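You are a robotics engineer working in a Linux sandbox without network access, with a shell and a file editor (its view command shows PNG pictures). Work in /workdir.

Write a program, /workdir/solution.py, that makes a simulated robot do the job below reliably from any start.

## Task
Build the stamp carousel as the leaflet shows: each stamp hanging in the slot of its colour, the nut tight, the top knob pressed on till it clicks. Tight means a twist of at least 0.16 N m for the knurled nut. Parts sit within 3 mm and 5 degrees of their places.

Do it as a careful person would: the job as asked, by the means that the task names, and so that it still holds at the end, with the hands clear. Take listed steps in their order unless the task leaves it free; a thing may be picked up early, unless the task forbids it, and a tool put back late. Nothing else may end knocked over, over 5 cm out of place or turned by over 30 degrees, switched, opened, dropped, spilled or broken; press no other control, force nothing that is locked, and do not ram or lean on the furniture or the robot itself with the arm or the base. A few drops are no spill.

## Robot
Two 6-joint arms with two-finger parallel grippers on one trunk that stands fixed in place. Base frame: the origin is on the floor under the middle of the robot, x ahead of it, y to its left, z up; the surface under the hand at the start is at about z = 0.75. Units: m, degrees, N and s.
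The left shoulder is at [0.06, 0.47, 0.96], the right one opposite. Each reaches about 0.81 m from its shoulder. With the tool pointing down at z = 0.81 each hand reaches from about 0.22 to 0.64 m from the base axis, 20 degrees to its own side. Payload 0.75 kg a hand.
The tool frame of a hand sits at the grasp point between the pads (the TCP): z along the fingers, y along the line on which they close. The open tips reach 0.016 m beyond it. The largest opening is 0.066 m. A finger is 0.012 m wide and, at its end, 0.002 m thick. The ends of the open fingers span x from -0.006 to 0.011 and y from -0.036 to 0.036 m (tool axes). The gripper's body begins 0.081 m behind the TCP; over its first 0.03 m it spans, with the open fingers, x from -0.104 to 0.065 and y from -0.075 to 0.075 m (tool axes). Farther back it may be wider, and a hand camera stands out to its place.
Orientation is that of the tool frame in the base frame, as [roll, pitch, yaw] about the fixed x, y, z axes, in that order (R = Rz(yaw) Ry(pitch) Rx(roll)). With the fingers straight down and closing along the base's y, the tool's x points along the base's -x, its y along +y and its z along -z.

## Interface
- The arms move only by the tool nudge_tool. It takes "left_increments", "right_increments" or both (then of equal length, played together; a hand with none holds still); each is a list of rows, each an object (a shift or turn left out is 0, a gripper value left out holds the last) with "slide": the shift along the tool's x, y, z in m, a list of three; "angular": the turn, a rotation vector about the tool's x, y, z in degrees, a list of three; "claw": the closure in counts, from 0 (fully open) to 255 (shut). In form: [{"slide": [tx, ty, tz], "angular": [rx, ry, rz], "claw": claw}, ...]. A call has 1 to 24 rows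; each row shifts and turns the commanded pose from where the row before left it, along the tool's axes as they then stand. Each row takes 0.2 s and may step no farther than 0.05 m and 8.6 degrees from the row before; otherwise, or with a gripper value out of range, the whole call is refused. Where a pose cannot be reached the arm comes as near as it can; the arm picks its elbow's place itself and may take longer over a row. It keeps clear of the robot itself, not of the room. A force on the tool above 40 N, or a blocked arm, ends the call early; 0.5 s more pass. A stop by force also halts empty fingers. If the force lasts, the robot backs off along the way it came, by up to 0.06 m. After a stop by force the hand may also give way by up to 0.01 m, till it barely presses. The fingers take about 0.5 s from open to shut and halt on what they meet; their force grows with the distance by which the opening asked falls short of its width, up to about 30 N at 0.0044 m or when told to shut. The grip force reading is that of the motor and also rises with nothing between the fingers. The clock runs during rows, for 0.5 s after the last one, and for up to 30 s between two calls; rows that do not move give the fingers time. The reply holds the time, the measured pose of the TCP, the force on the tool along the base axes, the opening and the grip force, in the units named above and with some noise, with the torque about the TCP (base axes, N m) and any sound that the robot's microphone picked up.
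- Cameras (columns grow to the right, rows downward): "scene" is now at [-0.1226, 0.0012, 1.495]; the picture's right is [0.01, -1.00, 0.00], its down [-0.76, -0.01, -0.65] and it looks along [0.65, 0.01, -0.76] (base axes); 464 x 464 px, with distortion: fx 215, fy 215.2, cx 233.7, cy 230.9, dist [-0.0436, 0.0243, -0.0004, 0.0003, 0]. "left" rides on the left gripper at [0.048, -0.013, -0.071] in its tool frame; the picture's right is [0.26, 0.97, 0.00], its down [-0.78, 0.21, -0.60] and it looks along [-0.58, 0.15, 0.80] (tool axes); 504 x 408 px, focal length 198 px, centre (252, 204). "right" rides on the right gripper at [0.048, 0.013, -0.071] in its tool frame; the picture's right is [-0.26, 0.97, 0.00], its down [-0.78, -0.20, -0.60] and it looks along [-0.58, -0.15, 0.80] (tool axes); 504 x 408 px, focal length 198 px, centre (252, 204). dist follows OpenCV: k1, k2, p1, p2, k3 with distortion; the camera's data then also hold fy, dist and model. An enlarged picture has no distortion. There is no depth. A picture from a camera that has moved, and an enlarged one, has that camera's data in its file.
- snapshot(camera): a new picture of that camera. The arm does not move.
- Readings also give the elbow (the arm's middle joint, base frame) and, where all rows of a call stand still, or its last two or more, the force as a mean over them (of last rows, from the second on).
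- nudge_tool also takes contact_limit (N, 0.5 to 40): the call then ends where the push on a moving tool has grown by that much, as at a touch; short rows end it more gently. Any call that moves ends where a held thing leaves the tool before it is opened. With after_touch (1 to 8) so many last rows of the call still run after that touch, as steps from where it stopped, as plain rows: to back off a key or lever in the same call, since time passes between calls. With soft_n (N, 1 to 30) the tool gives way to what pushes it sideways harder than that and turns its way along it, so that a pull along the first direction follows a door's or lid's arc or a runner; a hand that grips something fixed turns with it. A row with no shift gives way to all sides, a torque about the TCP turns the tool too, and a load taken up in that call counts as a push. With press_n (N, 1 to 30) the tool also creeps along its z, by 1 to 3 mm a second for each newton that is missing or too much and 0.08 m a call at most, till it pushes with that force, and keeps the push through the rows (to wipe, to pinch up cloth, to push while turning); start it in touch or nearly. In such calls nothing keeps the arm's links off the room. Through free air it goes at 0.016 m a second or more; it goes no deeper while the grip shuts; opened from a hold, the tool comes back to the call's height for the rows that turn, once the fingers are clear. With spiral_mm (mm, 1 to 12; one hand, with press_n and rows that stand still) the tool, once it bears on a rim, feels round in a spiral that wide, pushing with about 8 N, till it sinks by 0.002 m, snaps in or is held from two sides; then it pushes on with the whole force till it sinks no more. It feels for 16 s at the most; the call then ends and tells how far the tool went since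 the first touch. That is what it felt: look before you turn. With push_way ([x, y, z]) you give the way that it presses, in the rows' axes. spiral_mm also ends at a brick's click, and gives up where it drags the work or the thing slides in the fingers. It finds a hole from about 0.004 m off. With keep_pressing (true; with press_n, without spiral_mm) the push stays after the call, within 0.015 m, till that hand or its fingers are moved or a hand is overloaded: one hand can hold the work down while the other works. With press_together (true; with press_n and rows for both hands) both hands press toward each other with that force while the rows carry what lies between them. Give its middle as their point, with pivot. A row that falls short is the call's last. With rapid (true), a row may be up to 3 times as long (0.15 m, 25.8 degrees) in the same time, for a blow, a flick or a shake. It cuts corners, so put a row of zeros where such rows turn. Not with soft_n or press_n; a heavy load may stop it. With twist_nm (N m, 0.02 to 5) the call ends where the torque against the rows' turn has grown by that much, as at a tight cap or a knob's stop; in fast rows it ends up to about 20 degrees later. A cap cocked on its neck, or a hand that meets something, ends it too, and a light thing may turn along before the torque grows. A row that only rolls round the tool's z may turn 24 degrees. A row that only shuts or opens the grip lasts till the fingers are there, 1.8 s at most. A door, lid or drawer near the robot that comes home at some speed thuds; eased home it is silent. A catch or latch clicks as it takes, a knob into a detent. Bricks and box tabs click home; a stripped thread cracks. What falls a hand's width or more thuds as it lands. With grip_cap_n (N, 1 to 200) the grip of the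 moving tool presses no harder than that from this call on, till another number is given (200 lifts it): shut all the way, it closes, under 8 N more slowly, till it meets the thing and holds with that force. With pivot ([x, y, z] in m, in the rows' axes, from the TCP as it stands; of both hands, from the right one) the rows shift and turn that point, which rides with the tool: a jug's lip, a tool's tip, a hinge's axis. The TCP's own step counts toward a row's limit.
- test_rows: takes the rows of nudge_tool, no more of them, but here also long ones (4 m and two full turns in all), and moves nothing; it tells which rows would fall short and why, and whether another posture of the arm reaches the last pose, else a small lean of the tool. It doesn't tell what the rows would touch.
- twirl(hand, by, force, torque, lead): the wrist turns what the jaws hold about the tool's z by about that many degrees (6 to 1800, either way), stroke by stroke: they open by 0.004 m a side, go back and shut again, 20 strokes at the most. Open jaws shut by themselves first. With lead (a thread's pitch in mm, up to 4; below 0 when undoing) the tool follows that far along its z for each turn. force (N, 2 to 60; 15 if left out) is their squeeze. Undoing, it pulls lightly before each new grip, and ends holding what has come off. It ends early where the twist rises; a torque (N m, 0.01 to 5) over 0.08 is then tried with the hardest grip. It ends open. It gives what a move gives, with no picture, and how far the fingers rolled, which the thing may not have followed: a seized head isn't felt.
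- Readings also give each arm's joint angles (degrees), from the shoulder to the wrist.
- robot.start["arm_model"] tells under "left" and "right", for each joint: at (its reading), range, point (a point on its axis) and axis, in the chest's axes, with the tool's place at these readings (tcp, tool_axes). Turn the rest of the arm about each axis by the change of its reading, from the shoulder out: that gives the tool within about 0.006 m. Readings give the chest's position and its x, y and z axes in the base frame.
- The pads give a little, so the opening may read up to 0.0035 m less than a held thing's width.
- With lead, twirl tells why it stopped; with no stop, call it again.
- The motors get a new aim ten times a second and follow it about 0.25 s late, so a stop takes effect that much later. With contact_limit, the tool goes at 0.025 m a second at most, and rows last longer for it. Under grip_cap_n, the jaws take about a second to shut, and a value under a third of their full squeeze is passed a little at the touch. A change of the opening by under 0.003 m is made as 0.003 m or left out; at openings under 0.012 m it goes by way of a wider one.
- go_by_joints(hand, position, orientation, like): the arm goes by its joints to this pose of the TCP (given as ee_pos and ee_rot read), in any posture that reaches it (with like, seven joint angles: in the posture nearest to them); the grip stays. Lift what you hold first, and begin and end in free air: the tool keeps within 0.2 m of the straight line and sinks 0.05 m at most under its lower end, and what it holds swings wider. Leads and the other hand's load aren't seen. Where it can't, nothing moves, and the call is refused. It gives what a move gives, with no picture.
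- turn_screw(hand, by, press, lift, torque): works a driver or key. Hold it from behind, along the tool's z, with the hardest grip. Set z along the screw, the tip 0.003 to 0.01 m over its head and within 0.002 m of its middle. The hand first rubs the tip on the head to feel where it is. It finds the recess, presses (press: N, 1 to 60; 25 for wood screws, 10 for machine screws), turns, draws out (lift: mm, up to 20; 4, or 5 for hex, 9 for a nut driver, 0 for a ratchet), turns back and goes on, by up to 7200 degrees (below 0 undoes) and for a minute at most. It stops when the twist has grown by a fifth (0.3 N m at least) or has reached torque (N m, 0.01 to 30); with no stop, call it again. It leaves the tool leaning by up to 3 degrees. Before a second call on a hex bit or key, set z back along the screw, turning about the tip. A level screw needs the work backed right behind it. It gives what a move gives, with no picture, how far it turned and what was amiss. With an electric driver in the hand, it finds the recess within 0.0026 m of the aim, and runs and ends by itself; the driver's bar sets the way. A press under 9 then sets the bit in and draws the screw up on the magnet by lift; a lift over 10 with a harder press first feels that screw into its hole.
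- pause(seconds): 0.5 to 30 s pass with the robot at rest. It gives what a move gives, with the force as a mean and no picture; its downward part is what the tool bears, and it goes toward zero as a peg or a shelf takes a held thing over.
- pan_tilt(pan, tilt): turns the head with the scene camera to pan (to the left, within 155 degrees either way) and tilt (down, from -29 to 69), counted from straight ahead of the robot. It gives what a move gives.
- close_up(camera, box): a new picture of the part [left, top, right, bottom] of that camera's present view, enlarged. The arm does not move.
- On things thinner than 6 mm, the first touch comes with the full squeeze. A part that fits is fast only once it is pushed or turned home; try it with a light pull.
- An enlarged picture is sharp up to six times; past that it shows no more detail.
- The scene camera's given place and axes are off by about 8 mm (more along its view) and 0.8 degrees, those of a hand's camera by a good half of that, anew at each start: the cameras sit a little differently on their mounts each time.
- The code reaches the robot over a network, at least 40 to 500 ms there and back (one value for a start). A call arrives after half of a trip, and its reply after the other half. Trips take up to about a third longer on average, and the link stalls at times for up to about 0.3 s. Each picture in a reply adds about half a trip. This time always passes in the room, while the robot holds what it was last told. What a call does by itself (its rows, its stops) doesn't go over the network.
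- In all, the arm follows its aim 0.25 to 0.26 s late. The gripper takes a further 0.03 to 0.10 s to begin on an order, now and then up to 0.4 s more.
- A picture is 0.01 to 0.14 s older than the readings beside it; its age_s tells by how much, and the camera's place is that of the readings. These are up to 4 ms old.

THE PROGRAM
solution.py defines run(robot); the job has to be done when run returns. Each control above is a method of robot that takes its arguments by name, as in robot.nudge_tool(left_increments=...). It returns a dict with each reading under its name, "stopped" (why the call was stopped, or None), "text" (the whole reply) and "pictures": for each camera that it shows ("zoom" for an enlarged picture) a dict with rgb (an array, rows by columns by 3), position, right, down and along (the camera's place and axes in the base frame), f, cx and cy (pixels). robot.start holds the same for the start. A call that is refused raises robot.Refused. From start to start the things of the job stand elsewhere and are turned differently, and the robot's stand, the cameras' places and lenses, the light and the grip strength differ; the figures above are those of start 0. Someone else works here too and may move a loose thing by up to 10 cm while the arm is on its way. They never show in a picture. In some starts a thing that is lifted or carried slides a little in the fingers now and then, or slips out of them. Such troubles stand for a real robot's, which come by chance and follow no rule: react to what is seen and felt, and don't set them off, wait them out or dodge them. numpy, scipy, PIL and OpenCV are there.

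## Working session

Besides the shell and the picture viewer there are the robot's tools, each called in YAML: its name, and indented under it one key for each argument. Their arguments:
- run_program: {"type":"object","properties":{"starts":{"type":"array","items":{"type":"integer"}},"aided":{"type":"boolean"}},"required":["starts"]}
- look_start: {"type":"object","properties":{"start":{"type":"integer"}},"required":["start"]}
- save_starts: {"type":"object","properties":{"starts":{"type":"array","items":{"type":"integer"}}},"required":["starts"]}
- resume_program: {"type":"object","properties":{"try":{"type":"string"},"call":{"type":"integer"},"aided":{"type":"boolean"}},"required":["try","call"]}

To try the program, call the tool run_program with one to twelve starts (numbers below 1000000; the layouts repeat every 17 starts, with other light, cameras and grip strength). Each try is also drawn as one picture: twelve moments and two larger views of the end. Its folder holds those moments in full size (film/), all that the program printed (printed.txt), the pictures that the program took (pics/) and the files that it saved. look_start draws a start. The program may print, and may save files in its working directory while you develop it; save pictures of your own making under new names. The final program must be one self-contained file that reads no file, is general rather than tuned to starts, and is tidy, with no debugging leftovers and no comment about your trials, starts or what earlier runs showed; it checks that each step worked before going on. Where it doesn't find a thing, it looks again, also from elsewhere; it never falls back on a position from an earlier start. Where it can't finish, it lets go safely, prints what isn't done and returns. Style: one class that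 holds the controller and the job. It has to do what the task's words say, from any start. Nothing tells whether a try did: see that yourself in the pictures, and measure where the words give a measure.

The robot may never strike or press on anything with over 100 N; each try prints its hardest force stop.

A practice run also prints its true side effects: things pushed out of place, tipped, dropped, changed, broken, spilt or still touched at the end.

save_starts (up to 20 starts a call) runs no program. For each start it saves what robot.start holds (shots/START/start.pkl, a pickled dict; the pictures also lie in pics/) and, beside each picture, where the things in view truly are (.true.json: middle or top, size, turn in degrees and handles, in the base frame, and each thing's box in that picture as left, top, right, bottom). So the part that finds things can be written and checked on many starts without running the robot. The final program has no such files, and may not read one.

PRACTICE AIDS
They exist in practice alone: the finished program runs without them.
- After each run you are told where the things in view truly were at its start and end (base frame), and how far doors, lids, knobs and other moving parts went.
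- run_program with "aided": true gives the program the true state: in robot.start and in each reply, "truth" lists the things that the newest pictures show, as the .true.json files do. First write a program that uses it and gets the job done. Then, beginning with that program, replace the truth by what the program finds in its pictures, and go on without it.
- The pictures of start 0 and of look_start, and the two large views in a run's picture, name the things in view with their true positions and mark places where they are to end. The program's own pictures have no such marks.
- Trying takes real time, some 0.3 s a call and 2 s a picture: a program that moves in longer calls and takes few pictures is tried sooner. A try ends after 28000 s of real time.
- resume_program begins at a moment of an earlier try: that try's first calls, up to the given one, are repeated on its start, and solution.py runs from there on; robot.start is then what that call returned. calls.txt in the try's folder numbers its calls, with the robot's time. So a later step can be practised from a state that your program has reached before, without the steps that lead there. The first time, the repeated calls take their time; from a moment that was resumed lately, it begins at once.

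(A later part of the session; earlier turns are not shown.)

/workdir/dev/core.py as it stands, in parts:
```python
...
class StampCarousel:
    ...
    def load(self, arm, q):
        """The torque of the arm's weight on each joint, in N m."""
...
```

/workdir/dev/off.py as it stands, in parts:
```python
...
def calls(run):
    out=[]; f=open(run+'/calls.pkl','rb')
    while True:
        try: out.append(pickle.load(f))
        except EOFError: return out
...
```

```bash
cd /workdir; cat dev/src/70_job*; cat dev/e9.py; cat dev/build.py; ls dev
```

```text
    # ------------------------------------------------------------------ parts on the post

    def seat_of(self, name):
        """Where a part of the stack comes to rest."""
        below = self.STACK[:self.STACK.index(name)]
        return self.things["foot"].position + UP * (self.DOME * MM + sum(self.shapes[part].height for part in below))

    def tip(self):
        return self.things["foot"].position + UP * self.shapes["foot"].height

    def shift_foot(self, shift):
        for name, thing in self.things.items():
            if name == "foot" or thing.place in ("post", "slot"):
                self.things[name] = self.moved(thing, shift * [1, 1, 0])

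    def foot_stays(self):
        """Whether the scene camera shows the foot where it is thought to be; if not, its new place is noted."""
        parts = [self.things["foot"]] + [self.make_thing(name + " rim", self.seat_of(name)) for name in self.DISCS
                                         if self.things[name].place == "post"]
        view, step = self.look(self.head, self.middle(parts[0]), 0.19), 1.5 * MM
        shifts = self.grid(0.12, step).reshape(-1, 3)
        scores = np.mean([self.evidence(view, part, shifts, step) for part in parts], axis=0)
        if scores.max() < max(scores[np.linalg.norm(shifts, axis=1) < 5 * MM].max() + 0.06, 0.25):
            return True
        self.shift_foot(shifts[scores.argmax()])
        return False

    def worker(self, kind, source, point, least=0):
        """The arm for work at point(arm) and the tilt it needs: the one nearer the source, unless that has to tilt much."""
        tilts = {arm.name: self.tilt_for(arm, kind, point(arm), least) for arm in self.arms}
        arm = self.nearer(source)
        if tilts[arm.name] > max(self.EASY_TILT, min(tilts.values()) + 6):
            arm = self.other(arm)
        return arm, tilts[arm.name]

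    def find_tip(self, arm, tilt):
        """The top of the post as this arm's camera sees it from two sides."""
        views, post = [], self.make_thing("post", self.tip(), "foot")
        self.open_to(arm, self.OPENING)
        for aside in (0.02, -0.02):
            pose = self.pose(arm, post.position + UP * 0.03, self.bare(tilt, 16 * MM))
            self.travel(arm, self.within_reach(arm, self.shifted(pose, pose.rotation[:, 1] * aside)))
            views.append(self.close_look(arm, post))
        post = self.confirm(views, post)
        if post is None:
            raise RuntimeError("the post is not where it was")
        self.shift_foot(post.position - self.tip())
        return post.position

    def enter(self, arm, tip, depth):
        """Turns the held part down over the tip of the post, feeling around if it does not go on."""
        self.travel(arm, self.pose(arm, tip + UP * 8 * MM, arm.held, 15), margin=0.012)
        if not self.foot_stays():
            raise RuntimeError("the foot has moved")
        around = [radius * np.array([np.cos(angle), np.sin(angle), 0]) for radius, count in ((0, 2), (1.2, 6), (2.4, 9))
                  for angle in np.arange(count) * 2 * np.pi / count]
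        for offset in around:
            point = tip + offset * MM
            self.measure_hold(arm)
            self.move(arm, self.pose(arm, point + UP * 3 * MM, arm.held, 15), pace=4 * MM, tolerance=(0.5, 1.5))
            poses = [self.pose(arm, point + UP * height, arm.held, turn)
                     for height, turn in zip(np.linspace(2 * MM, -depth, 8), np.linspace(12, -15, 8))]
            self.follow(arm, poses)
            miss = self.measure_hold(arm).position - tip
            if miss[2] < -depth / 2 and np.hypot(*miss[:2]) < 5 * MM:
                return point
            self.move(arm, self.pose(arm, point + UP * 5 * MM, arm.held), pace=4 * MM)
        raise RuntimeError(f"the {arm.held.thing.name} does not go onto the post")

    def find_on_post(self, arm, name, tilt):
        """Looks for a part on the post, at its seat and above. Returns how far above its seat it is, or None."""
        thing, seat = self.things[name], self.seat_of(name)
        guess = Record(**{**vars(thing), "position": seat, "rotation": self.upright(thing.rotation)})
        self.open_to(arm, self.OPENING)
        self.travel(arm, self.viewpoint(arm, self.middle(guess), max(tilt, 20), 0, 0.08, 0.018))
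        view = self.close_look(arm, guess, 0.02)
        guesses = [self.search([view], self.moved(guess, UP * height), 2 * MM, yaws=self.yaws(guess))
                   for height in np.arange(0, min(self.tip()[2] - seat[2], 0.06) + 4 * MM, 2 * MM)]
        found = self.fit([view], max(guesses, key=lambda trial: trial.score), (1, 1, 3), (2, 2, 3 * (name in self.DISCS)))
        if found.quality < 0.4:
            thing.place = "lost"
            return None
        found.place, self.things[name] = "post", found
        return found.position[2] - seat[2]

    def bring(self, name, depth):
        """Fetches a part of the stack and starts it on the post. Returns the arm, its tilt and the post's tip."""
        self.ready(name)
        arm, tilt = self.worker(name, self.things[name].position, lambda arm: self.tip() + UP * 8 * MM)
        tip = self.find_tip(arm, tilt)
        self.fetch(arm, name, tilt)
        return arm, tilt, self.enter(arm, tip, depth)

    def height_on_post(self, name):
        """How far above its seat a part is that was last seen at the post, or None if it is not on it."""
        thing = self.things[name]
        if np.hypot(*(thing.position - self.tip())[:2]) > 0.02:
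            return None
        arm = self.nearer(self.tip())
        return self.find_on_post(arm, name, self.tilt_for(arm, thing.kind, self.seat_of(name)))

    def thread(self, name, stop=0.0):
        """Puts a part over the post and lets it down to its seat, or to stop metres above."""
        if name == "large disc":
            self.make_room(self.things["foot"].position, self.DISCS[name].rim * MM, name, self.right)
        height = self.height_on_post(name)
        if height is None or height > stop + 6 * MM:
            arm, tilt, tip = self.bring(name, 7 * MM)
            palm = (arm.held.point[2] + 0.074) / -arm.held.up[2]
            bottom = max(self.seat_of(name)[2] + (stop - 3 * MM if stop else MM), tip[2] - palm)
            self.move(arm, self.pose(arm, np.r_[tip[:2], bottom], arm.held), pace=6 * MM)
            self.release(arm, "post", max(tip[2] + 0.03 - bottom - self.shapes[name].height, 0.03))
            self.things[name].position = self.seat_of(name)
            height = self.find_on_post(arm, name, tilt)
        if height is None or height > stop + 6 * MM:
            raise RuntimeError(f"the {name} is not down on the post")

    def twist(self, arm):
        """The torque with which the wrist turns the held part clockwise about the vertical."""
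        axis = self.reading(arm)[1][:, 2]
        return np.dot(self.state[arm.name + "_torque"], axis) / axis[2]

    def stroke(self, arm, hold, point, first, last, push=0.0):
        turns = np.linspace(first, last, int(abs(last - first) / (4 if push else 8)) + 2)[1:]
        self.follow(arm, [self.pose(arm, point, hold, turn) for turn in turns], push=push)

    def tighten(self, name):
        """Puts the nut on and screws it down, stroke by stroke, until the wrist feels it go tight."""
        self.thread(name, self.THREAD * MM)
        arm, nut = self.nearer(self.tip()), self.things[name]
        sweep = 75 if self.tilt_for(arm, name, nut.position) == 0 else 45
        hold = self.grip(name, self.tilt_for(arm, name, nut.position, turn=sweep))
        self.open_to(arm, self.GRIPS[name][0] * MM + self.PLAY)
        self.travel(arm, self.within_reach(arm, self.pose(arm, nut.position + UP * 0.025, hold, sweep)))
        free = []
        for _ in range(int(self.THREAD / self.PITCH * 360 / sweep)):
            nut = self.things[name] = self.confirm([self.close_look(arm, nut)], nut, 2 * MM) or self.lose(nut)
            self.move(arm, self.pose(arm, nut.position, hold, sweep), pace=5 * MM, tolerance=(0.8, 1.5))
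            self.open_to(arm, 0)
            if not self.grips(arm, nut):
                raise RuntimeError("the fingers do not get hold of the nut")
            turn, rises = sweep, [0.0]
            while turn > -sweep and min(rises[-2:]) < self.TIGHT:
                step = min(7 if rises[-1] > self.TIGHT / 3 else 25, turn + sweep)
                self.stroke(arm, hold, nut.position, turn, turn - step, push=4)
                turn -= step
                free += [self.twist(arm)] * (len(free) < 12)
                rises.append(self.twist(arm) - min(np.median(free), 0.1))
            self.follow(arm, [self.present(arm, hold.point)], rest=1)
            self.open_to(arm, self.GRIPS[name][0] * MM + self.PLAY)
            if min(rises[-2:]) >= self.TIGHT:
                self.move(arm, self.within_reach(arm, self.shifted(self.present(arm, hold.point), UP * 0.03)))
                if nut.position[2] > self.seat_of(name)[2] + 4 * MM:
                    raise RuntimeError("the nut jams above its seat")
                return
            nut = self.moved(nut, -UP * self.PITCH * MM * sweep / 180)
            self.stroke(arm, hold, nut.position, turn, sweep)
        raise RuntimeError("the nut does not go tight")

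    def press_on(self, name):
        """Puts the knob on the post and presses harder and harder until it clicks."""
        height = self.height_on_post(name)
        if height is None or not self.clicked:
            self.clicked = False
            if height is None:
                arm, tilt, _ = self.bring(name, 4 * MM)
            else:
                arm = self.nearer(self.tip())
                tilt = self.tilt_for(arm, name, self.tip())
                self.pick(arm, name, tilt, 0)
            spot = arm.held.thing.position[:2]
            for push in (4, 8, 12, 16, 20, 24, 28, 32):
                if not self.clicked:
                    self.follow(arm, [self.pose(arm, np.r_[spot, arm.held.thing.position[2]], arm.held)], 4, push)
            self.release(arm, "post", 0.04)
            height = self.find_on_post(arm, name, tilt)
        if height is None or height > 6 * MM or not self.clicked:
            raise RuntimeError(f"the {name} has not clicked on")

    # ------------------------------------------------------------------ stamps

    def hanging(self, disc, slot, radius=None):
        """Where the base of a stamp is that hangs in a slot, at its seat or radius mm from the post."""
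        return self.slot_point(disc, slot, radius or self.DISCS[disc.kind].seat) - UP * self.SHOULDER * MM

    def bearing_of(self, arm, disc, slot):
        """The angle in degrees from the side of the disc that faces the arm to a slot, anticlockwise."""
        way, front = self.hanging(disc, slot) - disc.position, arm.shoulder - disc.position
        return np.angle(complex(*way[:2]) / complex(*front[:2]), deg=True)

    def turn_disc(self, disc):
        """Notes a new pose of a disc, and of the stamps that hang in it."""
        before, self.things[disc.name] = self.things[disc.name], disc
        turn = disc.rotation @ before.rotation.T
        for colour in self.DISCS[disc.name].colours:
            stamp = self.things[colour]
            if stamp.place == "slot":
                stamp.position, stamp.rotation = disc.position + turn @ (stamp.position - before.position), disc.rotation

    def measure_disc(self, view, name):
        disc = self.confirm([view], self.things[name], tilt=2)
        if disc is None:
            raise RuntimeError(f"the {name} is not in its place")
        self.name_slots([view], disc)
        self.turn_disc(disc)
        return disc

    def check_slots(self, arm, name, tilt):
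        """Looks at a disc from above. Returns the slots whose stamps are missing or off their seats."""
        centre, colours = self.things[name].position, self.DISCS[name].colours
        front = self.unit((arm.shoulder - centre) * [1, 1, 0])
        self.open_to(arm, self.OPENING)
        for turn in (0, 35):
            self.travel(arm, self.viewpoint(arm, centre + front * 0.025, tilt, turn, 0.1, 0.02))
            view = self.close_look(arm, self.things[name], 0.012)
            disc, missed = self.measure_disc(view, name), []
            for slot, colour in enumerate(colours):
                if self.things[colour].place in ("slot", "lost") and abs(self.bearing_of(arm, disc, slot)) < 100:
                    stamp = self.make_thing("stamp", self.hanging(disc, slot), colour, "slot")
                    stamp.rotation = disc.rotation
                    outward = self.unit(self.hanging(disc, slot, 100) - stamp.position)
                    guesses = [self.search([view], self.moved(stamp, outward * out * MM), 2 * MM) for out in range(0, 16, 3)]
                    stamp = self.fit([view], max(guesses, key=lambda guess: guess.score), (2, 2, 0.5))
                    if stamp.quality - self.mismatch([view], stamp) > 0.35:
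                        self.things[colour] = stamp
                    elif self.things[colour].place == "slot":
                        missed.append(self.things[colour])
            if not missed:
                break
        for stamp in missed:
            stamp.place = "lost"
        return [slot for slot, colour in enumerate(colours) if self.things[colour].place != "slot"
                or np.hypot(*(self.things[colour].position - self.hanging(disc, slot))[:2]) > 2 * MM]

    def swing(self, arm, disc, slot, angle):
        """Takes the held stamp to the end of its slot, turns the disc with it by angle degrees and sets it down."""
        seat, poses, turned = self.DISCS[disc.name].seat, [], Record(**vars(disc))
        self.move(arm, self.pose(arm, self.hanging(disc, slot, seat - 1) + UP * self.LIFT, arm.held), pace=3 * MM)
        for share in np.linspace(0, 1, int(abs(angle) / 6) + 2):
            turned.rotation = disc.rotation @ self.spin(UP * angle * DEG * share)
            poses.append(self.pose(arm, self.hanging(turned, slot, seat - 0.7) + UP * self.LIFT, arm.held))
        self.follow(arm, poses, rest=1)
        self.turn_disc(turned)
        self.move(arm, self.shifted(poses[-1], -UP * (self.LIFT + MM)), pace=2 * MM)
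        self.release(arm, "slot", 0.03)
        self.things[self.DISCS[disc.name].colours[slot]].position = self.hanging(turned, slot)

    def slide_in(self, arm, name, slot, tilt):
        """Fetches a slot's stamp and brings its neck into the mouth of the slot."""
        model = self.DISCS[name]
        colour = model.colours[slot]
        self.make_room(self.hanging(self.things[name], slot, model.rim + 20), self.shapes["stamp"].radius + 2 * MM, colour, arm)
        self.fetch(arm, colour, tilt)

        def at(radius):
            return self.pose(arm, self.hanging(self.things[name], slot, radius) + UP * self.LIFT, arm.held)

        for _ in range(3):
            self.travel(arm, self.shifted(at(model.rim + 20), UP * 0.045), margin=0.01)
            self.measure_disc(self.close_look(arm, self.things[name]), name)
            if abs(self.bearing_of(arm, self.things[name], slot)) > 60:
                raise RuntimeError(f"the {name} has turned")
            self.measure_hold(arm)
            self.move(arm, at(model.rim + 20))
            self.move(arm, at(model.rim + 8), pace=5 * MM, tolerance=(0.8, 2))
            self.move(arm, at(model.rim - 6), pace=3 * MM)
            if np.hypot(*(self.measure_hold(arm).position - self.things[name].position)[:2]) < (model.rim - 2) * MM:
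                return
            self.move(arm, at(model.rim + 20), pace=5 * MM)
        raise RuntimeError(f"the {colour} stamp does not go into its slot")

    def hang(self, name):
        """Sees to the open slot that is nearest to the arm. Returns whether all six stamps are on their seats."""
        model, centre = self.DISCS[name], self.seat_of(name) + UP * (self.PLATE - self.SHOULDER) * MM + UP * self.LIFT
        arm, tilt = self.worker("stamp", self.stock, lambda arm: centre + self.unit(
            (arm.shoulder - centre) * [1, 1, 0]) * 0.75 * model.seat * MM, least=8)
        open_slots = self.check_slots(arm, name, tilt)
        if not open_slots:
            return True
        bearings = [self.bearing_of(arm, self.things[name], slot) for slot in range(6)]
        slot = min(open_slots, key=lambda slot: abs(bearings[slot]))
        rest = [other for other in open_slots if other != slot]
        if abs(bearings[slot]) > 42:
            rest, way = [slot], np.sign(bearings[slot])
            slot = max((other for other in range(6) if abs(bearings[other]) <= 42), key=lambda other: way * bearings[other])
        if self.things[model.colours[slot]].place == "slot":
            self.pick(arm, model.colours[slot], tilt, 3 * MM)
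        else:
            self.slide_in(arm, name, slot, tilt)
        disc, angle = self.things[name], 0
        if rest:
            ahead = min((((other - slot + 2.5) % 6 - 2.5) for other in rest), key=abs)
            angle = -np.sign(ahead) * 30 - self.bearing_of(arm, disc, slot)
        self.swing(arm, disc, slot, angle)
        return False

    def make_room(self, centre, radius, spared, taker):
        """Moves aside the loose parts that reach into a circle at the height of the hanging stamps."""
        for name in list(self.things):
            if self.things[name].place == "desk" and name not in ("foot", spared):
                x, y, reach, top = self.obstacles(set(self.things) - {name})[1:].T
                if np.any((np.hypot(x - centre[0], y - centre[1]) < reach + radius + 4 * MM) & (top > max(centre[2], 0.776) - 4 * MM)):
                    self.shift_aside(name, taker, 8)

    # ------------------------------------------------------------------ the job

    def recover(self):
        """Empties the hands safely after a step has gone wrong."""
        for arm in self.arms:
            if arm.held:
                self.empty(arm)
            elif self.tool(arm)[0][2] < self.DESK + self.shapes["foot"].height + 0.03:
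                self.open_to(arm, min(arm.width + self.PLAY, self.OPENING) if arm.width > 0.01 else 0.03)
                self.move(arm, self.within_reach(arm, self.shifted(self.present(arm, np.zeros(3)), UP * 0.04)))
        for arm in self.arms:
            self.park(arm)
        if self.done:
            self.foot_stays()

    def empty(self, arm):
        """Leaves the held part on the post or in a slot if it is there, and else on a free spot of the desk."""
        thing = arm.held.thing
        aside = np.hypot(*(thing.position - self.tip())[:2])
        discs = [self.things[name] for name, model in self.DISCS.items() if thing.name in model.colours]
        if not self.grips(arm, thing):
            self.release(arm, "lost", 0.04)
        elif aside < 5 * MM and thing.position[2] < self.tip()[2] - 3 * MM:
            self.release(arm, "lost", self.tip()[2] + 0.03 - thing.position[2])
        elif discs and aside < (self.DISCS[discs[0].name].rim - 3) * MM and thing.position[2] < discs[0].position[2]:
            self.release(arm, "slot", 0.03)
        else:
            if discs and thing.position[2] < discs[0].position[2] and aside < (self.DISCS[discs[0].name].rim + 19) * MM:
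                outward = self.unit((thing.position - self.tip()) * [1, 1, 0])
                self.move(arm, self.shifted(self.present(arm, arm.held.point), outward * 0.022))
            tilt = int(np.degrees(np.arctan2(-arm.held.up[0], -arm.held.up[2])))
            spot = self.free_spot(thing, 0.7 * arm.shoulder[1], [(arm, np.clip(tilt, 0, 30))])
            self.put_down(arm, spot[:2], None if -10 < tilt < 45 else 0)

    def attempt(self, step, name, tries=7):
        """Runs a step, and again after putting things right whenever it goes wrong."""
        for left in range(tries, 0, -1):
            try:
                if left < tries:
                    self.recover()
                return step(name)
            except self.troubles as trouble:
                self.note(trouble)
                if left == 1:
                    raise

    @staticmethod
    def note(trouble):
        print(f"Trouble: {trouble}.")

    def fill(self, name):
        if not any(self.attempt(self.hang, name) for _ in range(20)):
            raise RuntimeError(f"the stamps do not stay in the {name}")

    def prepare(self, _):
        self.things = {}
        for eye in (*self.arms, self.head):
            eye.errors[:] = 0
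        for arm in self.arms:
            self.anchor(arm)
        self.calibrate()
        self.find_small_parts()

    def work(self):
        """Goes through the leaflet's steps, and says which of them are left if one cannot be done."""
        steps = [("find", self.prepare, "parts", 3), ("thread", self.thread, "short sleeve", 7),
                 ("thread", self.thread, "large disc", 7), ("fill", self.fill, "large disc", 1),
                 ("thread", self.thread, "long sleeve", 7), ("thread", self.thread, "small disc", 7),
                 ("fill", self.fill, "small disc", 1), ("thread", self.thread, "washer", 7),
                 ("tighten", self.tighten, "nut", 7), ("press on", self.press_on, "knob", 7)]
        try:
            for _, *step in steps[self.done:]:
                self.attempt(*step)
                self.done += 1
            print("The carousel is built.")
        except self.troubles:
            print("Not done:", "; ".join(f"{verb} the {name}" for verb, _, name, _ in steps[self.done:]))
        try:
            self.attempt(lambda _: self.recover(), "hands", 3)
        except self.troubles:
            print("The hands could not be put away.")
def run(robot): main(robot)
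import glob,sys
def source(): return ''.join(open(f).read() for f in sorted(glob.glob('/workdir/dev/src/[0-9]*.py')))
def load():
    open('/workdir/dev/core.py','w').write(source()); sys.path.insert(0,'/workdir/dev'); import core; return core
if __name__=='__main__':
    s=source()
    if len(sys.argv)>1: s+='\n'+open('/workdir/dev/harness.py').read()+'\n'+open(sys.argv[1]).read()
    compile(s,'solution.py','exec'); open('/workdir/solution.py','w').write(s); print(len(s.splitlines()),'lines')
L.sh
an1.py
an2.py
an3.py
an4.py
an5.py
an6.py
an7.py
an8.py
an9.py
build.py
cal.pkl
cal2.pkl
cal3.pkl
core.py
dims.py
e1.py
e10.py
e2.py
e3.py
e4.py
e5.py
e6.py
e7.py
e8.py
e9.py
ed.py
fric.pkl
harness.py
kin.py
lib0.py
m.py
mont.py
off.py
p1.py
p2.py
p3.py
p4.py
p5.py
p6.py
p7.py
p8.py
p9.py
plot.py
poses.pkl
prof.py
small.pkl
src
src_bak1
t1.py
t10.py
t11.py
t12.py
t13.py
t14.py
t15.py
t15b.py
t16.py
t17.py
t18.py
t19.py
t2.py
t20.py
t21.py
t22.py
t23.py
t24.py
t25.py
t26.py
t27.py
t28.py
t29.py
t3.py
t30.py
t31.py
t32.py
t33.py
t4.py
t5.py
t6.py
t7.py
t8.py
t9.py
topdown.py
vis0.py
```

```bash
cd /workdir; cat dev/harness.py; cat dev/L.sh dev/ed.py dev/off.py dev/t29.py dev/prof.py dev/m.py
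```

```text
import pickle as _pk, time as _time, os as _os, traceback as _tb, glob as _glob
np.set_printoptions(suppress=True,precision=1,linewidth=200)
class Logged:
    """dev only: logs every call"""
    def __init__(s,robot):
        s.r=robot; s.start=robot.start; s.Refused=robot.Refused; s.n=0; s.f=open('calls.pkl','wb'); s.put('start',{},robot.start)
    def put(s,name,kw,r):
        d={k:v for k,v in r.items() if k!='pictures'}
        d['pictures']={c:{k:(cv2.imencode('.png',v)[1] if k=='rgb' else v) for k,v in p.items()} for c,p in r.get('pictures',{}).items()}
        _pk.dump((name,kw,d),s.f); s.f.flush()
    def __getattr__(s,name):
        def f(**kw):
            s.n+=1
            try: r=getattr(s.r,name)(**kw)
            except s.Refused as e:
                _pk.dump((name,kw,{'refused':str(e)}),s.f); log('REFUSED',name,e); raise
            s.put(name,kw,r)
            x=[l for l in r['text'].split('\n') if not l.startswith(('clock','left_','right_','chest','head','left joints','right joints','pictures'))]
            if x and name not in('snapshot','close_up'): log('TEXT',name,x)
            return r
        return f
_L={}
def log(*a):
    with open('log.txt','a') as f: print(_L['r'].n if 'r' in _L else 0,*a,file=f)
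def _overlay(J,view,things,tag):
    im=(255*(view.rgb/255.)**.7).astype(np.uint8)
    for t in things:
        P,_=J.contour(view,t); ok=J.visible(view,t,P)
        for (u,v),o in zip(J.project(view,P),ok):
            if 0<=u<im.shape[1] and 0<=v<im.shape[0]: im[int(v),int(u)]=(0,255,0) if o else (255,0,0)
    cv2.putText(im,'%d %s'%(_L['r'].n,tag),(4,14),0,.5,(255,255,0)); _os.makedirs('dbg',exist_ok=True); cv2.imwrite('dbg/%04d_%s.jpg'%(_L['r'].n,tag.replace(' ','_')),im[...,::-1],[1,92])
def lean(R): return np.degrees(R[:2,2])
class Dev(StampCarousel):
    seen=[]
    def look(s,*a,**k):
        s.last=super().look(*a,**k); s.seen=s.seen[-20:] if len(s.seen)>60 and 0 else s.seen; s.seen.append(s.last); s.seen[:-4]=[None]*len(s.seen[:-4]); return s.last
    def confirm(s,views,thing,*a,**k):
        f=super().confirm(views,thing,*a,**k)
        log('confirm',thing.name,*(('q%.2f'%f.quality,(f.position-thing.position)/MM,lean(f.rotation),'yaw %.1f'%np.degrees(s.angle_of(f.rotation@thing.rotation.T)[2])) if f else ('NONE',)))
        for i,v in enumerate(views[-2:]): _overlay(s,v,[f or thing],'confirm%d %s'%(i,thing.name))
        return f
    def inspect(s,g):
        n=len(s.seen); f=super().inspect(g); V=s.seen[n:]
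        log('inspect',g.name,s.middle(g)/MM,*(('q%.2f m%.2f'%(f.quality,f.quality-s.mismatch(V,f)),s.middle(f)/MM,f.position[2]/MM//.1/10,'axis',f.rotation[:,2]*100) if f else ('NONE',)))
        for i,v in enumerate(V): _overlay(s,v,[f or g],'inspect%d %s'%(i,g.name))
        return f
    def check_colour(s,view,t):
        names=[n for n,x in s.things.items() if x.kind=='stamp']; c=s.unlike(s.shade([view],t),names); o=np.argsort(c)
        log('colour',t.name,'%.2f'%c[names.index(t.name)],[(names[k],round(c[k],2)) for k in o[:2]].__repr__().replace('np.float64','')); return super().check_colour(view,t)
    def measure_hold(s,arm):
        h=arm.held; p,u=h.point.copy(),h.up.copy()
        try: f=super().measure_hold(arm); log('hold',arm.name,f.name,'q%.2f'%f.quality,'w%.1f'%(arm.width/MM),h.point/MM,'d',(h.point-p)/MM,np.degrees(np.cross(u,h.up))); return f
        finally: _overlay(s,s.last,[h.thing],'hold '+h.thing.name)
    def settle(s,arm,pose,tol):
        n=_L['r'].n; m=s.miss(arm,pose); r=super().settle(arm,pose,tol); log('  settle',m/MM,'->',s.miss(arm,pose)/MM,_L['r'].n-n); return r
    def move(s,arm,pose,*a,**k):
        r=super().move(arm,pose,*a,**k)
        if not k.get('tolerance'): log('  move',pose.point/MM,s.miss(arm,pose)/MM,'F',np.array(s.state[arm.name+'_ft_force']))
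        return r
    def pick(s,arm,name,tilt,*a,**k): log('PICK',arm.name,name,tilt,s.things[name].position/MM); return super().pick(arm,name,tilt,*a,**k)
    def save(s,tag=''):
        for v in s.survey: v.maps={}
        d={k:v for k,v in vars(s).items() if k not in('robot','shapes','last','seen','troubles')}
        sv=d.pop('survey'); _pk.dump(d,open('state_%04d.pkl'%(_L['r'].n),'wb')); log('SAVE',tag,'t=%.0f cpu=%.0f'%(s.state['clock'],_time.process_time()))
def begin(robot,state=None):
    r=_L['r']=Logged(robot)
    if state is None: return Dev(r)
    J=Dev.__new__(Dev); vars(J).update(_pk.load(open(state,'rb'))); J.robot=r; J.troubles=(RuntimeError,ValueError,LookupError,cv2.error,r.Refused); J.failed_grasps=[]; J.survey=[]; J.shapes={k:J.make_shape(k) for k in J.PARTS}; r.n=int(state[-8:-4]); return J
def _wrap(name,fmt=lambda r:''):
    def f(s,*a,**k):
        log('>'+name,*[(x.name if hasattr(x,'name') else (x/MM if isinstance(x,np.ndarray) else x)) for x in a if not isinstance(x,(list,)) and not callable(x) and (hasattr(x,'name') or not isinstance(x,Record))])
        r=getattr(StampCarousel,name)(s,*a,**k); t=fmt(r)
        if t!='': log('<'+name,t)
        return r
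    setattr(Dev,name,f)
for _n in('find','stand_up','shift_aside','put_down','slide_in','swing','recover','empty','enter','scan'): _wrap(_n)
_wrap('find_on_post',lambda r:'none' if r is None else '%.1f'%(r/MM)); _wrap('foot_stays',str); _wrap('check_slots',str); _wrap('find_tip',lambda r:str(r/MM)); _wrap('free_spot',lambda r:str(r/MM))
def _attempt(s,step,name,*a):
    if s.done: s.save('before %s %s'%(step.__name__,name))
    return StampCarousel.attempt(s,step,name,*a)
Dev.attempt=_attempt
def _note(s,t): log('TROUBLE',t,'|',' '.join('%s:%d'%(f.name,f.lineno) for f in _tb.extract_tb(t.__traceback__)[1:] if f.name!='f'))
Dev.note=_note
def _twist(s,arm): r=StampCarousel.twist(s,arm); log('   twist %.2f roll %.0f'%(r,np.degrees(arm.q[5]))); return r
Dev.twist=_twist
def _fop(s,arm,name,tilt):
    r=StampCarousel.find_on_post(s,arm,name,tilt); t=s.things[name]; log('on_post',name,'none' if r is None else '%.1f'%(r/MM),'q%.2f'%t.quality,lean(t.rotation)); _overlay(s,s.last,[t],'post '+name); return r
Dev.find_on_post=_fop
def _cs(s,arm,name,tilt):
    r=StampCarousel.check_slots(s,arm,name,tilt); d=s.things[name]; C=s.DISCS[name].colours; H=[(k,s.things[c]) for k,c in enumerate(C) if s.things[c].place=='slot']
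    log('slots',arm.name,tilt,r,[(t.name,int(s.bearing_of(arm,d,k)),round(float(t.quality),2),round(float(np.hypot(*(t.position-s.hanging(d,k))[:2])/MM),1)) for k,t in H]); _overlay(s,s.last,[d]+[t for k,t in H],'slots'); return r
Dev.check_slots=_cs
def main(robot,state=None):
    J=begin(robot,state)
    try: J.work()
    except Exception: log('CRASH',_tb.format_exc()); print('CRASH',_tb.format_exc()[-300:])
    J.save('end'); _overlay(J,J.look(J.head,J.tip()-UP*.08,.11),[],'end')
def _cc(s,S):
    for e in (*s.arms,s.head): m=np.array([x.miss/MM for x in S if x.view.eye is e]); log('CAL',e.name,len(m),int((m<1).sum()),'med %.2f p90 %.2f'%(np.median(m),np.percentile(m,90)) if len(m) else '',np.degrees(e.errors[:6]) if e is not s.head else '')
    StampCarousel.check_calibration(s,S)
Dev.check_calibration=_cc
#!/bin/bash
# L.sh run from to
awk -v a=${2:-0} -v b=${3:-99999} '$1+0>=a && $1+0<=b' runs/$1/log.txt | sed 's/  */ /g' | cut -c1-${4:-170}
import re
def sub(f,a,b):
    f='/workdir/dev/src/'+f; s=open(f).read(); assert s.count(a)==1,(f,a,s.count(a)); open(f,'w').write(s.replace(a,b))
def method(f,name,new):
    """replace a whole method (decorator included)"""
    f='/workdir/dev/src/'+f; s=open(f).read()
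    m=re.search(r'(    @staticmethod\n)?    def %s\(.*?\n(?=\n    (def |@static|# -----)|\Z)'%name,s,re.S); assert m,name
    open(f,'w').write(s[:m.start()]+new.lstrip('\n')+s[m.end()+(0 if new.strip() else 1):])
import sys,pickle,time,json,glob; sys.path.insert(0,'/workdir/dev')
import build; core=build.load()
from core import *
from PIL import Image
np.set_printoptions(suppress=True,precision=2,linewidth=220)
def old(run):
    """job and views from an early exploration run"""
    L=pickle.load(open(run+'/log.pkl','rb')); st=dict(L[0][2]); st['pictures']={}
    for c in('left','right','scene'):
        p=json.load(open(f'{run}/pics/000_{c}.json')); p={k:(np.array(v) if isinstance(v,list) else v) for k,v in p.items()}; p['rgb']=np.array(Image.open(f'{run}/pics/000_{c}.png').convert('RGB')); st['pictures'][c]=p
    J=StampCarousel(Record(start=st)); V={}; T={}
    for l in L[1:]:
        for t in l[2].get('truth',[]): T[tuple(t['centre'])]=t
        if 'left_ee_pos' in l[2]:
            J.state=l[2]; [J.read(a) for a in J.arms]
        if l[0] in('snapshot','close_up'):
            p=dict(list(l[6].values())[0]); p['rgb']=np.array(Image.open(run+'/'+l[4]+'.png'))
            V[l[4]]=J.make_view({'left':J.left,'right':J.right,'scene':J.head}[l[1]['camera']],p)
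    return J,V,list(T.values())
def draw(J,view,things,scale=1,gain=1.0,col=None):
    im=cv2.resize(np.clip(255*(view.rgb/255.)**gain,0,255).astype(np.uint8),None,fx=scale,fy=scale,interpolation=cv2.INTER_CUBIC)
    for t in things:
        P,_=J.contour(view,t); ok=J.in_sight(view,P); uv=J.project(view,P)*scale
        for (u,v),o in zip(uv,ok):
            if 0<=u<im.shape[1] and 0<=v<im.shape[0]: im[int(v):int(v)+1,int(u):int(u)+1]=(col or (0,255,0)) if o else (255,0,0)
        if ok.any() and getattr(t,'tag',None): u,v=uv[ok].min(0); cv2.putText(im,t.tag,(int(u),int(v)-2),0,.35,(255,255,0))
    return im
def sheet(ims,cols,f='/workdir/pics/a.png'):
    h=max(i.shape[0] for i in ims); w=max(i.shape[1] for i in ims); o=np.zeros((h*((len(ims)+cols-1)//cols),w*cols,3),np.uint8)
    for k,i in enumerate(ims): o[k//cols*h:k//cols*h+i.shape[0],k%cols*w:k%cols*w+i.shape[1]]=i
    Image.fromarray(o).save(f)
def calls(run):
    out=[]; f=open(run+'/calls.pkl','rb')
    while True:
        try: out.append(pickle.load(f))
        except EOFError: return out
def decode(r):
    r=dict(r); r['pictures']={c:{k:(cv2.imdecode(v,cv2.IMREAD_UNCHANGED) if k=='rgb' else v) for k,v in p.items()} for c,p in r.get('pictures',{}).items()}
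    return r
def replay(run):
    L=calls(run); J=StampCarousel(Record(start=decode(L[0][2]))); V=[]; T={}
    for i,(n,kw,r) in enumerate(L[1:]):
        for t in r.get('truth',[]): T[tuple(t['centre'])]=t
        if 'left_ee_pos' in r: J.state=r; [J.read(a) for a in J.arms]
        if n in('snapshot','close_up') and 'refused' not in r:
            V.append(J.make_view({'left':J.left,'right':J.right,'scene':J.head}[kw['camera']],list(decode(r)['pictures'].values())[0])); V[-1].n=i+1; V[-1].zoom=n=='close_up'
    return J,V,list(T.values())
def crop(J,view,point,size,things=(),px=250,gain=.8):
    d=(point-view.position)@view.rotation[:,2]; r=size*view.f/d; c=J.project(view,point); k=px/(2*r)
    M=np.array([[k,0,px/2-k*(c[0]-.5)-.5],[0,k,px/2-k*(c[1]-.5)-.5]])
    im=cv2.warpAffine(view.rgb,M,(px,px),flags=cv2.INTER_CUBIC); im=(255*(im/255.)**gain).astype(np.uint8)
    for t in things:
        P,_=J.contour(view,t); ok=J.in_sight(view,P); uv=(J.project(view,P)-c)*k+px/2
        for (u,v),o in zip(uv,ok):
            if 0<=u<px and 0<=v<px: im[int(v),int(u)]=(0,255,0) if o else (255,0,0)
    return im
def best_views(J,V,point,n):
    W=[v for v in V if J.in_sight(v,point[None])[0]]
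    return sorted(W,key=lambda v:np.linalg.norm(point-v.position)/v.f)[:n]
def calibrated(run):
    J,V,T=replay(run); E,things,marks=pickle.load(open(run+'/cal.pkl','rb'))
    for a,e in zip(J.arms+[J.head],E): a.errors=e
    for v in V: J.place_camera(v)
    J.things=things
    for m in marks:
        if m.kind=='cap': m.owner.position=m.position-UP*.052
    return J,V,T,marks
def resumed(run,state):
    """job with the calibration and things of a checkpoint, and all views of the run"""
    J,V,T=replay(run); d=pickle.load(open(f'{run}/state_{state:04d}.pkl','rb'))
    for a,b in zip(J.arms+[J.head],d['arms']+[d['head']]): a.errors=b.errors
    for v in V: J.place_camera(v)
    J.things=d['things']; return J,V,T
from off import *
def res2(run,state,base=None):
    """views of a resumed run with the calibration of a checkpoint"""
    L=calls(run); d=pickle.load(open(state,'rb'))
    J=StampCarousel.__new__(StampCarousel); vars(J).update(d); J.shapes={k:J.make_shape(k) for k in J.PARTS}; J.survey=[]; V={}
    n0=0 if base is None else base
    for i,(n,kw,r) in enumerate(L[1:]):
        if 'left_ee_pos' in r: J.state=r; [J.read(a) for a in J.arms]
        if n in('snapshot','close_up') and 'refused' not in r:
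            V[n0+i+1]=J.make_view({'left':J.left,'right':J.right,'scene':J.head}[kw['camera']],list(decode(r)['pictures'].values())[0])
    return J,V
if __name__=='__main__':
    J,V=res2('/workdir/runs/030_start33','/workdir/runs/021_start33/state_0450.pkl',450)
    print(list(V)); views=[V[478],V[480]]
    mid=np.array([437.9,-504,765.6])*MM; level=.7525
    st=[J.moved(s,mid-J.middle(s)) for s in J.stances('knob',mid[:2],level,range(0,181,15),15)]
    t=time.time(); T=sorted([J.search(views,s,1.6*MM,.8*MM) for s in st],key=lambda t:-t.score); print(time.time()-t)
    F=[]
    for t in T[:16]:
        f=J.fit(views,t,(3,3,3),(8,8,8),(3,2,1.2,.7,.6)); F.append(f); print('%.2f'%t.score,t.rotation[:,2],'-> %.2f'%f.quality,f.rotation[:,2],J.middle(f)/MM)
    f=max(F,key=lambda f:f.quality)
    sheet([crop(J,v,mid,.02,[f],450) for v in views],2)
import sys,os,resource,cProfile,pstats
from off import *
run=sys.argv[1]; L=calls(run)
class Done(Exception): pass
class Fake:
    Refused=Done
    def __init__(s): s.start=decode(L[0][2]); s.i=0
    def __getattr__(s,name):
        def f(**kw):
            s.i+=1; n,k,r=L[s.i]
            if n!=name: raise KeyboardInterrupt(f'{s.i} {n} {name}')
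            return decode(r)
        return f
J=StampCarousel(Fake()); p=cProfile.Profile(); p.enable()
try: J.prepare(0)
except KeyboardInterrupt as e: print('diverged',e)
p.disable(); print('rss MB',resource.getrusage(0).ru_maxrss/1e3,'cpu',time.process_time())
pstats.Stats(p).sort_stats('cumtime').print_stats(22)
import sys,cv2,numpy as np
# montage: python3 dev/m.py cols scale files...
c=int(sys.argv[1]); s=float(sys.argv[2]); ims=[cv2.imread(f) for f in sys.argv[3:]]
h=max(i.shape[0] for i in ims); w=max(i.shape[1] for i in ims)
ims=[cv2.copyMakeBorder(i,0,h-i.shape[0],0,w-i.shape[1],0) for i in ims]
while len(ims)%c: ims.append(np.zeros_like(ims[0]))
m=np.vstack([np.hstack(ims[k:k+c]) for k in range(0,len(ims),c)])
cv2.imwrite('/workdir/pics/a.png',cv2.resize(m,None,fx=s,fy=s,interpolation=cv2.INTER_AREA))
```

```bash
cd /workdir; ls runs/033_start6; wc -l runs/033_start6/log.txt; grep -v -E " move | settle |stops so far" runs/033_start6/log.txt | grep -E "check_slots|hang|swing|slide_in|TROUBLE|attempt" | cut -c1-200 | tail -60
```

```text
calls.pkl
calls.txt
dbg
film
film.png
log.txt
pics
printed.txt
solution.py
state_0103.pkl
state_0151.pkl
state_0178.pkl
state_0206.pkl
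state_0231.pkl
state_0258.pkl
state_0275.pkl
state_0292.pkl
state_0313.pkl
state_0336.pkl
state_0353.pkl
state_0372.pkl
state_0393.pkl
state_0411.pkl
state_0428.pkl
state_0447.pkl
state_0464.pkl
state_0481.pkl
state_0507.pkl
state_0534.pkl
state_0551.pkl
state_0569.pkl
state_0586.pkl
state_0591.pkl
409 runs/033_start6/log.txt
178 SAVE before hang large disc t=463 cpu=127
184 >slide_in right large disc 0 18
200 >swing right large disc 0 -24.317882656692884
206 SAVE before hang large disc t=528 cpu=128
209 >slide_in right large disc 1 18
225 >swing right large disc 1 -60.06530550239398
231 SAVE before hang large disc t=575 cpu=129
236 >slide_in right large disc 2 18
252 >swing right large disc 2 2.9559550129778813
258 SAVE before hang large disc t=626 cpu=130
269 >swing right large disc 1 57.99833972603942
275 SAVE before hang large disc t=658 cpu=130
286 >swing right large disc 1 -57.39828970593882
292 SAVE before hang large disc t=690 cpu=131
307 >swing right large disc 2 2.0023229501902406
313 SAVE before hang large disc t=731 cpu=132
330 >swing right large disc 2 2.677436947085315
336 SAVE before hang large disc t=773 cpu=132
347 >swing right large disc 1 -0.782313732451339
353 SAVE before hang large disc t=804 cpu=133
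366 >swing right large disc 1 57.85810610604977
372 SAVE before hang large disc t=840 cpu=133
387 >swing right large disc 1 -55.976166042674464
393 SAVE before hang large disc t=878 cpu=134
405 >swing right large disc 2 0.885757528536594
411 SAVE before hang large disc t=910 cpu=134
422 >swing right large disc 1 2.1406738946933643
428 SAVE before hang large disc t=940 cpu=135
441 >swing right large disc 2 2.984351497375876
447 SAVE before hang large disc t=977 cpu=135
458 >swing right large disc 1 -1.8472799558549795
464 SAVE before hang large disc t=1008 cpu=136
475 >swing right large disc 2 -63.52790618767628
481 SAVE before hang large disc t=1041 cpu=136
486 >slide_in right large disc 3 18
501 >swing right large disc 3 -62.60017107757284
507 SAVE before hang large disc t=1093 cpu=137
510 >slide_in right large disc 4 18
528 >swing right large disc 4 0.4974153551379139
534 SAVE before hang large disc t=1144 cpu=139
545 >swing right large disc 3 59.12833773624636
551 SAVE before hang large disc t=1175 cpu=139
563 >swing right large disc 2 57.10954737413211
569 SAVE before hang large disc t=1207 cpu=139
580 >swing right large disc 1 56.66291894504845
586 TROUBLE the stamps do not stay in the large disc | fill:1837
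```

```bash
cd /workdir; dev/L.sh 033_start6 178 400 220 | grep -v -E " move | settle |stops so far|SAVE|colour|>check" | head -90
```

```text
178 on_post large disc 0.9 q0.88 [0.2 0.2]
184 confirm large disc q0.85 [-0.5 -0.7 -0.3] [-0.4 -0.1] yaw 0.0
184 slots right 18 [0, 1, 2, 3, 4, 5] []
184 >slide_in right large disc 0 18
184 PICK right red 18 [ 533.6 -378.6 755.2]
187 confirm red q0.91 [ 0.4 -0.1 -0.4] [-0. 0.] yaw 0.0
192 hold right red q0.68 w20.5 [16.7 0.6 56.2] d [ 0.2 0.6 -0.3] [-0.5 -0.4 0.2]
194 confirm large disc q0.61 [ 0. -0.1 -0.2] [-0.3 -0. ] yaw -0.0
195 hold right red q0.71 w20.5 [16.8 0.7 56.1] d [ 0.1 0. -0.2] [-0.1 0. 0. ]
200 hold right red q0.77 w20.5 [16.8 0.6 56.2] d [-0. -0.1 0.1] [ 0. -0. -0.]
200 >swing right large disc 0 -24.317882656692884
209 confirm large disc q0.61 [ 0.4 0.4 -0. ] [-2.3 -0.2] yaw 1.2
209 slots right 18 [1, 2, 3, 4, 5] [('red', -28, 0.8, 0.9)]
209 >slide_in right large disc 1 18
209 PICK right orange 18 [ 394.6 -104.2 755.1]
212 confirm orange q0.83 [-0.1 -0. -0.5] [-0. 0.] yaw 0.0
217 hold right orange q0.73 w20.5 [15.8 0.5 54.5] d [-0.2 0.5 -0.4] [-0.4 -0.4 0.1]
219 confirm large disc q0.89 [ 0.2 -1. 0.3] [-2.9 -0.6] yaw -1.0
220 hold right orange q0.72 w20.5 [15.9 0.5 54.3] d [ 0.1 -0.1 -0.1] [ 0.1 -0. -0. ]
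225 hold right orange q0.81 w20.5 [15.9 0.4 54.3] d [-0. -0.1 -0. ] [ 0.1 -0. -0. ]
225 >swing right large disc 1 -60.06530550239398
234 confirm large disc q0.84 [-0.1 0.2 0.4] [-4. 0.7] yaw -2.8
236 confirm large disc q0.83 [0.3 0.2 0. ] [-4.1 0.7] yaw -0.1
236 slots right 18 [0, 1, 2, 3, 4, 5] [('red', -92, 0.91, 2.2), ('orange', -32, 0.92, 3.0)]
236 >slide_in right large disc 2 18
236 PICK right yellow 18 [ 457.9 -213.5 755. ]
239 confirm yellow q0.91 [-0. 0.1 -0.3] [-0. -0.] yaw 0.0
244 hold right yellow q0.75 w20.2 [15.9 0.1 55.4] d [-0.2 0.1 -0.2] [ 0.1 -0.4 -0. ]
246 confirm large disc q0.85 [-0.2 0.2 -0.2] [-4.1 0.7] yaw 0.1
247 hold right yellow q0.77 w20.2 [16. 0.2 55.1] d [ 0.1 0.1 -0.3] [ 0. -0.1 -0. ]
252 hold right yellow q0.80 w20.2 [16. 0.2 55.1] d [-0. -0. 0.] [ 0. 0. -0.]
252 >swing right large disc 2 2.9559550129778813
261 confirm large disc q0.82 [0.1 0.1 0.4] [-3.6 -1.9] yaw 1.7
261 slots right 18 [0, 1, 2, 3, 4, 5] [('red', -87, 0.89, 2.4), ('orange', -27, 0.94, 2.8), ('yellow', 31, 0.97, 2.0)]
261 PICK right orange 18 [454.9 38.6 773.4]
264 confirm orange q0.91 [ 0. 0.5 -0.3] [-3.6 -1.9] yaw 0.0
269 hold right orange q0.87 w20.5 [16.9 -0.3 56. ] d [ 0.4 -0.3 -0.1] [-0.8 -1. 0.2]
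269 >swing right large disc 1 57.99833972603942
278 confirm large disc q0.83 [-0.8 0.7 0. ] [-1. -3.4] yaw -2.4
278 slots right 18 [1, 3, 4, 5] [('red', -32, 0.92, 1.6), ('orange', 27, 0.8, 2.1), ('yellow', 87, 0.97, 1.6)]
278 PICK right orange 18 [494.7 0.1 773.9]
281 confirm orange q0.69 [-0.5 -0.8 0.2] [-1. -3.4] yaw 0.0
286 hold right orange q0.67 w20.5 [17.9 1.2 54.8] d [ 1.8 1.2 -0. ] [-0.1 2.3 -0. ]
286 >swing right large disc 1 -57.39828970593882
295 confirm large disc q0.84 [ 0.7 -0.8 -0.2] [-3.7 -1.1] yaw -1.8
297 confirm large disc q0.77 [ 0.2 -0.2 0.1] [-3.8 -1.1] yaw -0.1
297 slots right 18 [1, 2, 3, 4, 5] [('red', -91, 0.89, 1.7), ('orange', -31, 0.87, 2.8), ('yellow', 27, 0.96, 2.3)]
297 PICK right yellow 18 [497.9 0.6 775.6]
300 confirm yellow q0.96 [-0.1 0.2 -0.1] [-3.8 -1.1] yaw 0.0
307 hold right yellow q0.86 w20.5 [16.3 -0.7 55.6] d [-0.4 -0.7 0.1] [-0.9 -1.1 0.2]
307 >swing right large disc 2 2.0023229501902406
316 confirm large disc q0.82 [-0.4 0.5 -0.1] [-3.9 -1.3] yaw -2.6
316 slots right 18 [1, 2, 3, 4, 5] [('red', -92, 0.89, 1.8), ('orange', -32, 0.94, 2.2), ('yellow', 27, 0.76, 3.6)]
316 PICK right yellow 18 [496.7 -1.1 775.1]
319 confirm yellow q0.64 [-0.2 -0.9 0.5] [-3.9 -1.3] yaw 0.0
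330 hold right yellow q0.60 w20.7 [22.4 -1.3 53.9] d [ 4.6 -1.3 -3.3] [-0.1 8.8 0.3]
330 >swing right large disc 2 2.677436947085315
339 confirm large disc q0.83 [ 0.4 0. -0. ] [-3.6 -2.1] yaw 0.5
339 slots right 18 [1, 2, 3, 4, 5] [('red', -88, 0.88, 1.8), ('orange', -29, 0.94, 2.2), ('yellow', 30, 0.98, 2.2)]
339 PICK right orange 18 [453.9 40.3 773.1]
342 confirm orange q0.91 [-0.2 -0.2 -0. ] [-3.6 -2.1] yaw 0.0
347 hold right orange q0.87 w20.2 [17. -0.2 55.7] d [-0.2 -0.2 0.2] [-1.1 -0.2 0.3]
347 >swing right large disc 1 -0.782313732451339
356 confirm large disc q0.81 [-0.1 0.1 0.1] [-3.7 -2. ] yaw 2.2
356 slots right 18 [0, 3, 4, 5] [('red', -87, 0.91, 2.0), ('orange', -27, 0.94, 0.8), ('yellow', 31, 0.96, 1.8)]
356 PICK right orange 18 [453. 38.4 773.1]
359 confirm orange q0.88 [-0.1 -0. -0.3] [-3.7 -2. ] yaw 0.0
366 hold right orange q0.89 w20.2 [16.6 -0.1 56.6] d [-0.9 -0.1 -1. ] [-1.3 -0.6 0.3]
366 >swing right large disc 1 57.85810610604977
375 confirm large disc q0.82 [-0.4 0. 0.1] [-1.2 -3.5] yaw -3.8
375 slots right 18 [1, 2, 3, 4, 5] [('red', -33, 0.92, 1.3), ('orange', 25, 0.75, 3.1), ('yellow', 85, 0.97, 2.3)]
375 PICK right orange 18 [493.6 -0.9 773.6]
378 confirm orange q0.68 [-1. -0.3 0.5] [-1.2 -3.5] yaw 0.0
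387 hold right orange q0.62 w20.5 [18.2 1.2 55.7] d [0.7 1.2 0.3] [ 0. 0.8 -0. ]
387 >swing right large disc 1 -55.976166042674464
396 confirm large disc q0.82 [ 0.4 -0.1 -0.1] [-3.6 -1.6] yaw -0.8
396 slots right 18 [1, 2, 3, 4, 5] [('red', -90, 0.75, 1.5), ('orange', -30, 0.96, 3.0), ('yellow', 29, 0.96, 2.6)]
396 PICK right yellow 18 [499.2 1.7 775.2]
399 confirm yellow q0.97 [-0.2 -0.5 0.1] [-3.6 -1.6] yaw 0.0
```

```bash
cd /workdir/dev; cat > /tmp/a.py <<'E'
import pickle,collections,sys
f=open('/workdir/runs/033_start3/calls.pkl','rb'); c=collections.Counter(); rows=0; last=None
while True:
    try: n,k,r=pickle.load(f)
    except EOFError: break
    c[n,tuple(r.get('pictures',{}))]+=1
    if n=='nudge_tool': rows+=len(k.get('left_increments',k.get('right_increments')))
    last=r
print(c,rows,last['clock'])
E
python3 /tmp/a.py; head -30 /workdir/runs/033_start3/calls.txt | cut -c1-150; cat /workdir/runs/033_start3/printed.txt; grep SAVE /workdir/runs/033_start3/log.txt
```

```text
1 0.8 s go_by_joints
2 1.6 s go_by_joints
3 7.0 s nudge_tool
4 12.2 s nudge_tool
5 12.3 s close_up
6 12.4 s close_up
7 12.7 s close_up
8 12.8 s close_up
9 12.9 s close_up
10 18.8 s nudge_tool
11 18.8 s snapshot
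12 19.1 s close_up
13 21.7 s nudge_tool
14 21.8 s snapshot
15 22.0 s close_up
16 24.8 s nudge_tool
17 24.9 s snapshot
18 25.0 s close_up
19 28.1 s nudge_tool
20 28.1 s snapshot
21 28.3 s close_up
22 31.2 s nudge_tool
23 31.2 s snapshot
24 31.4 s close_up
25 34.5 s nudge_tool
26 34.6 s snapshot
27 34.8 s close_up
28 37.4 s nudge_tool
29 37.5 s snapshot
30 37.7 s close_up
The carousel is built.
104 SAVE before thread short sleeve t=284 cpu=123
160 SAVE before thread large disc t=413 cpu=124
189 SAVE before fill large disc t=467 cpu=127
189 SAVE before hang large disc t=467 cpu=127
215 SAVE before hang large disc t=516 cpu=127
259 SAVE before hang large disc t=605 cpu=129
283 SAVE before hang large disc t=648 cpu=130
389 SAVE before hang large disc t=888 cpu=147
408 SAVE before hang large disc t=929 cpu=148
436 SAVE before hang large disc t=980 cpu=149
483 SAVE before hang large disc t=1074 cpu=151
486 SAVE before thread long sleeve t=1078 cpu=151
532 SAVE before thread small disc t=1172 cpu=153
564 SAVE before fill small disc t=1230 cpu=155
564 SAVE before hang small disc t=1230 cpu=155
640 SAVE before hang small disc t=1385 cpu=158
692 SAVE before hang small disc t=1489 cpu=160
743 SAVE before hang small disc t=1591 cpu=162
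793 SAVE before hang small disc t=1690 cpu=163
823 SAVE before hang small disc t=1743 cpu=165
842 SAVE before hang small disc t=1775 cpu=165
871 SAVE before hang small disc t=1826 cpu=166
874 SAVE before thread washer t=1830 cpu=167
952 SAVE before tighten nut t=1982 cpu=169
1348 SAVE before press_on knob t=2738 cpu=179
1400 SAVE before <lambda> hands t=2832 cpu=183
1402 SAVE end t=2837 cpu=183Traceback (most recent call last):
  File "/tmp/a.py", line 9, in <module>
    print(c,rows,last['clock'])
                 ~~~~^^^^^^^^^
KeyError: 'clock'
```

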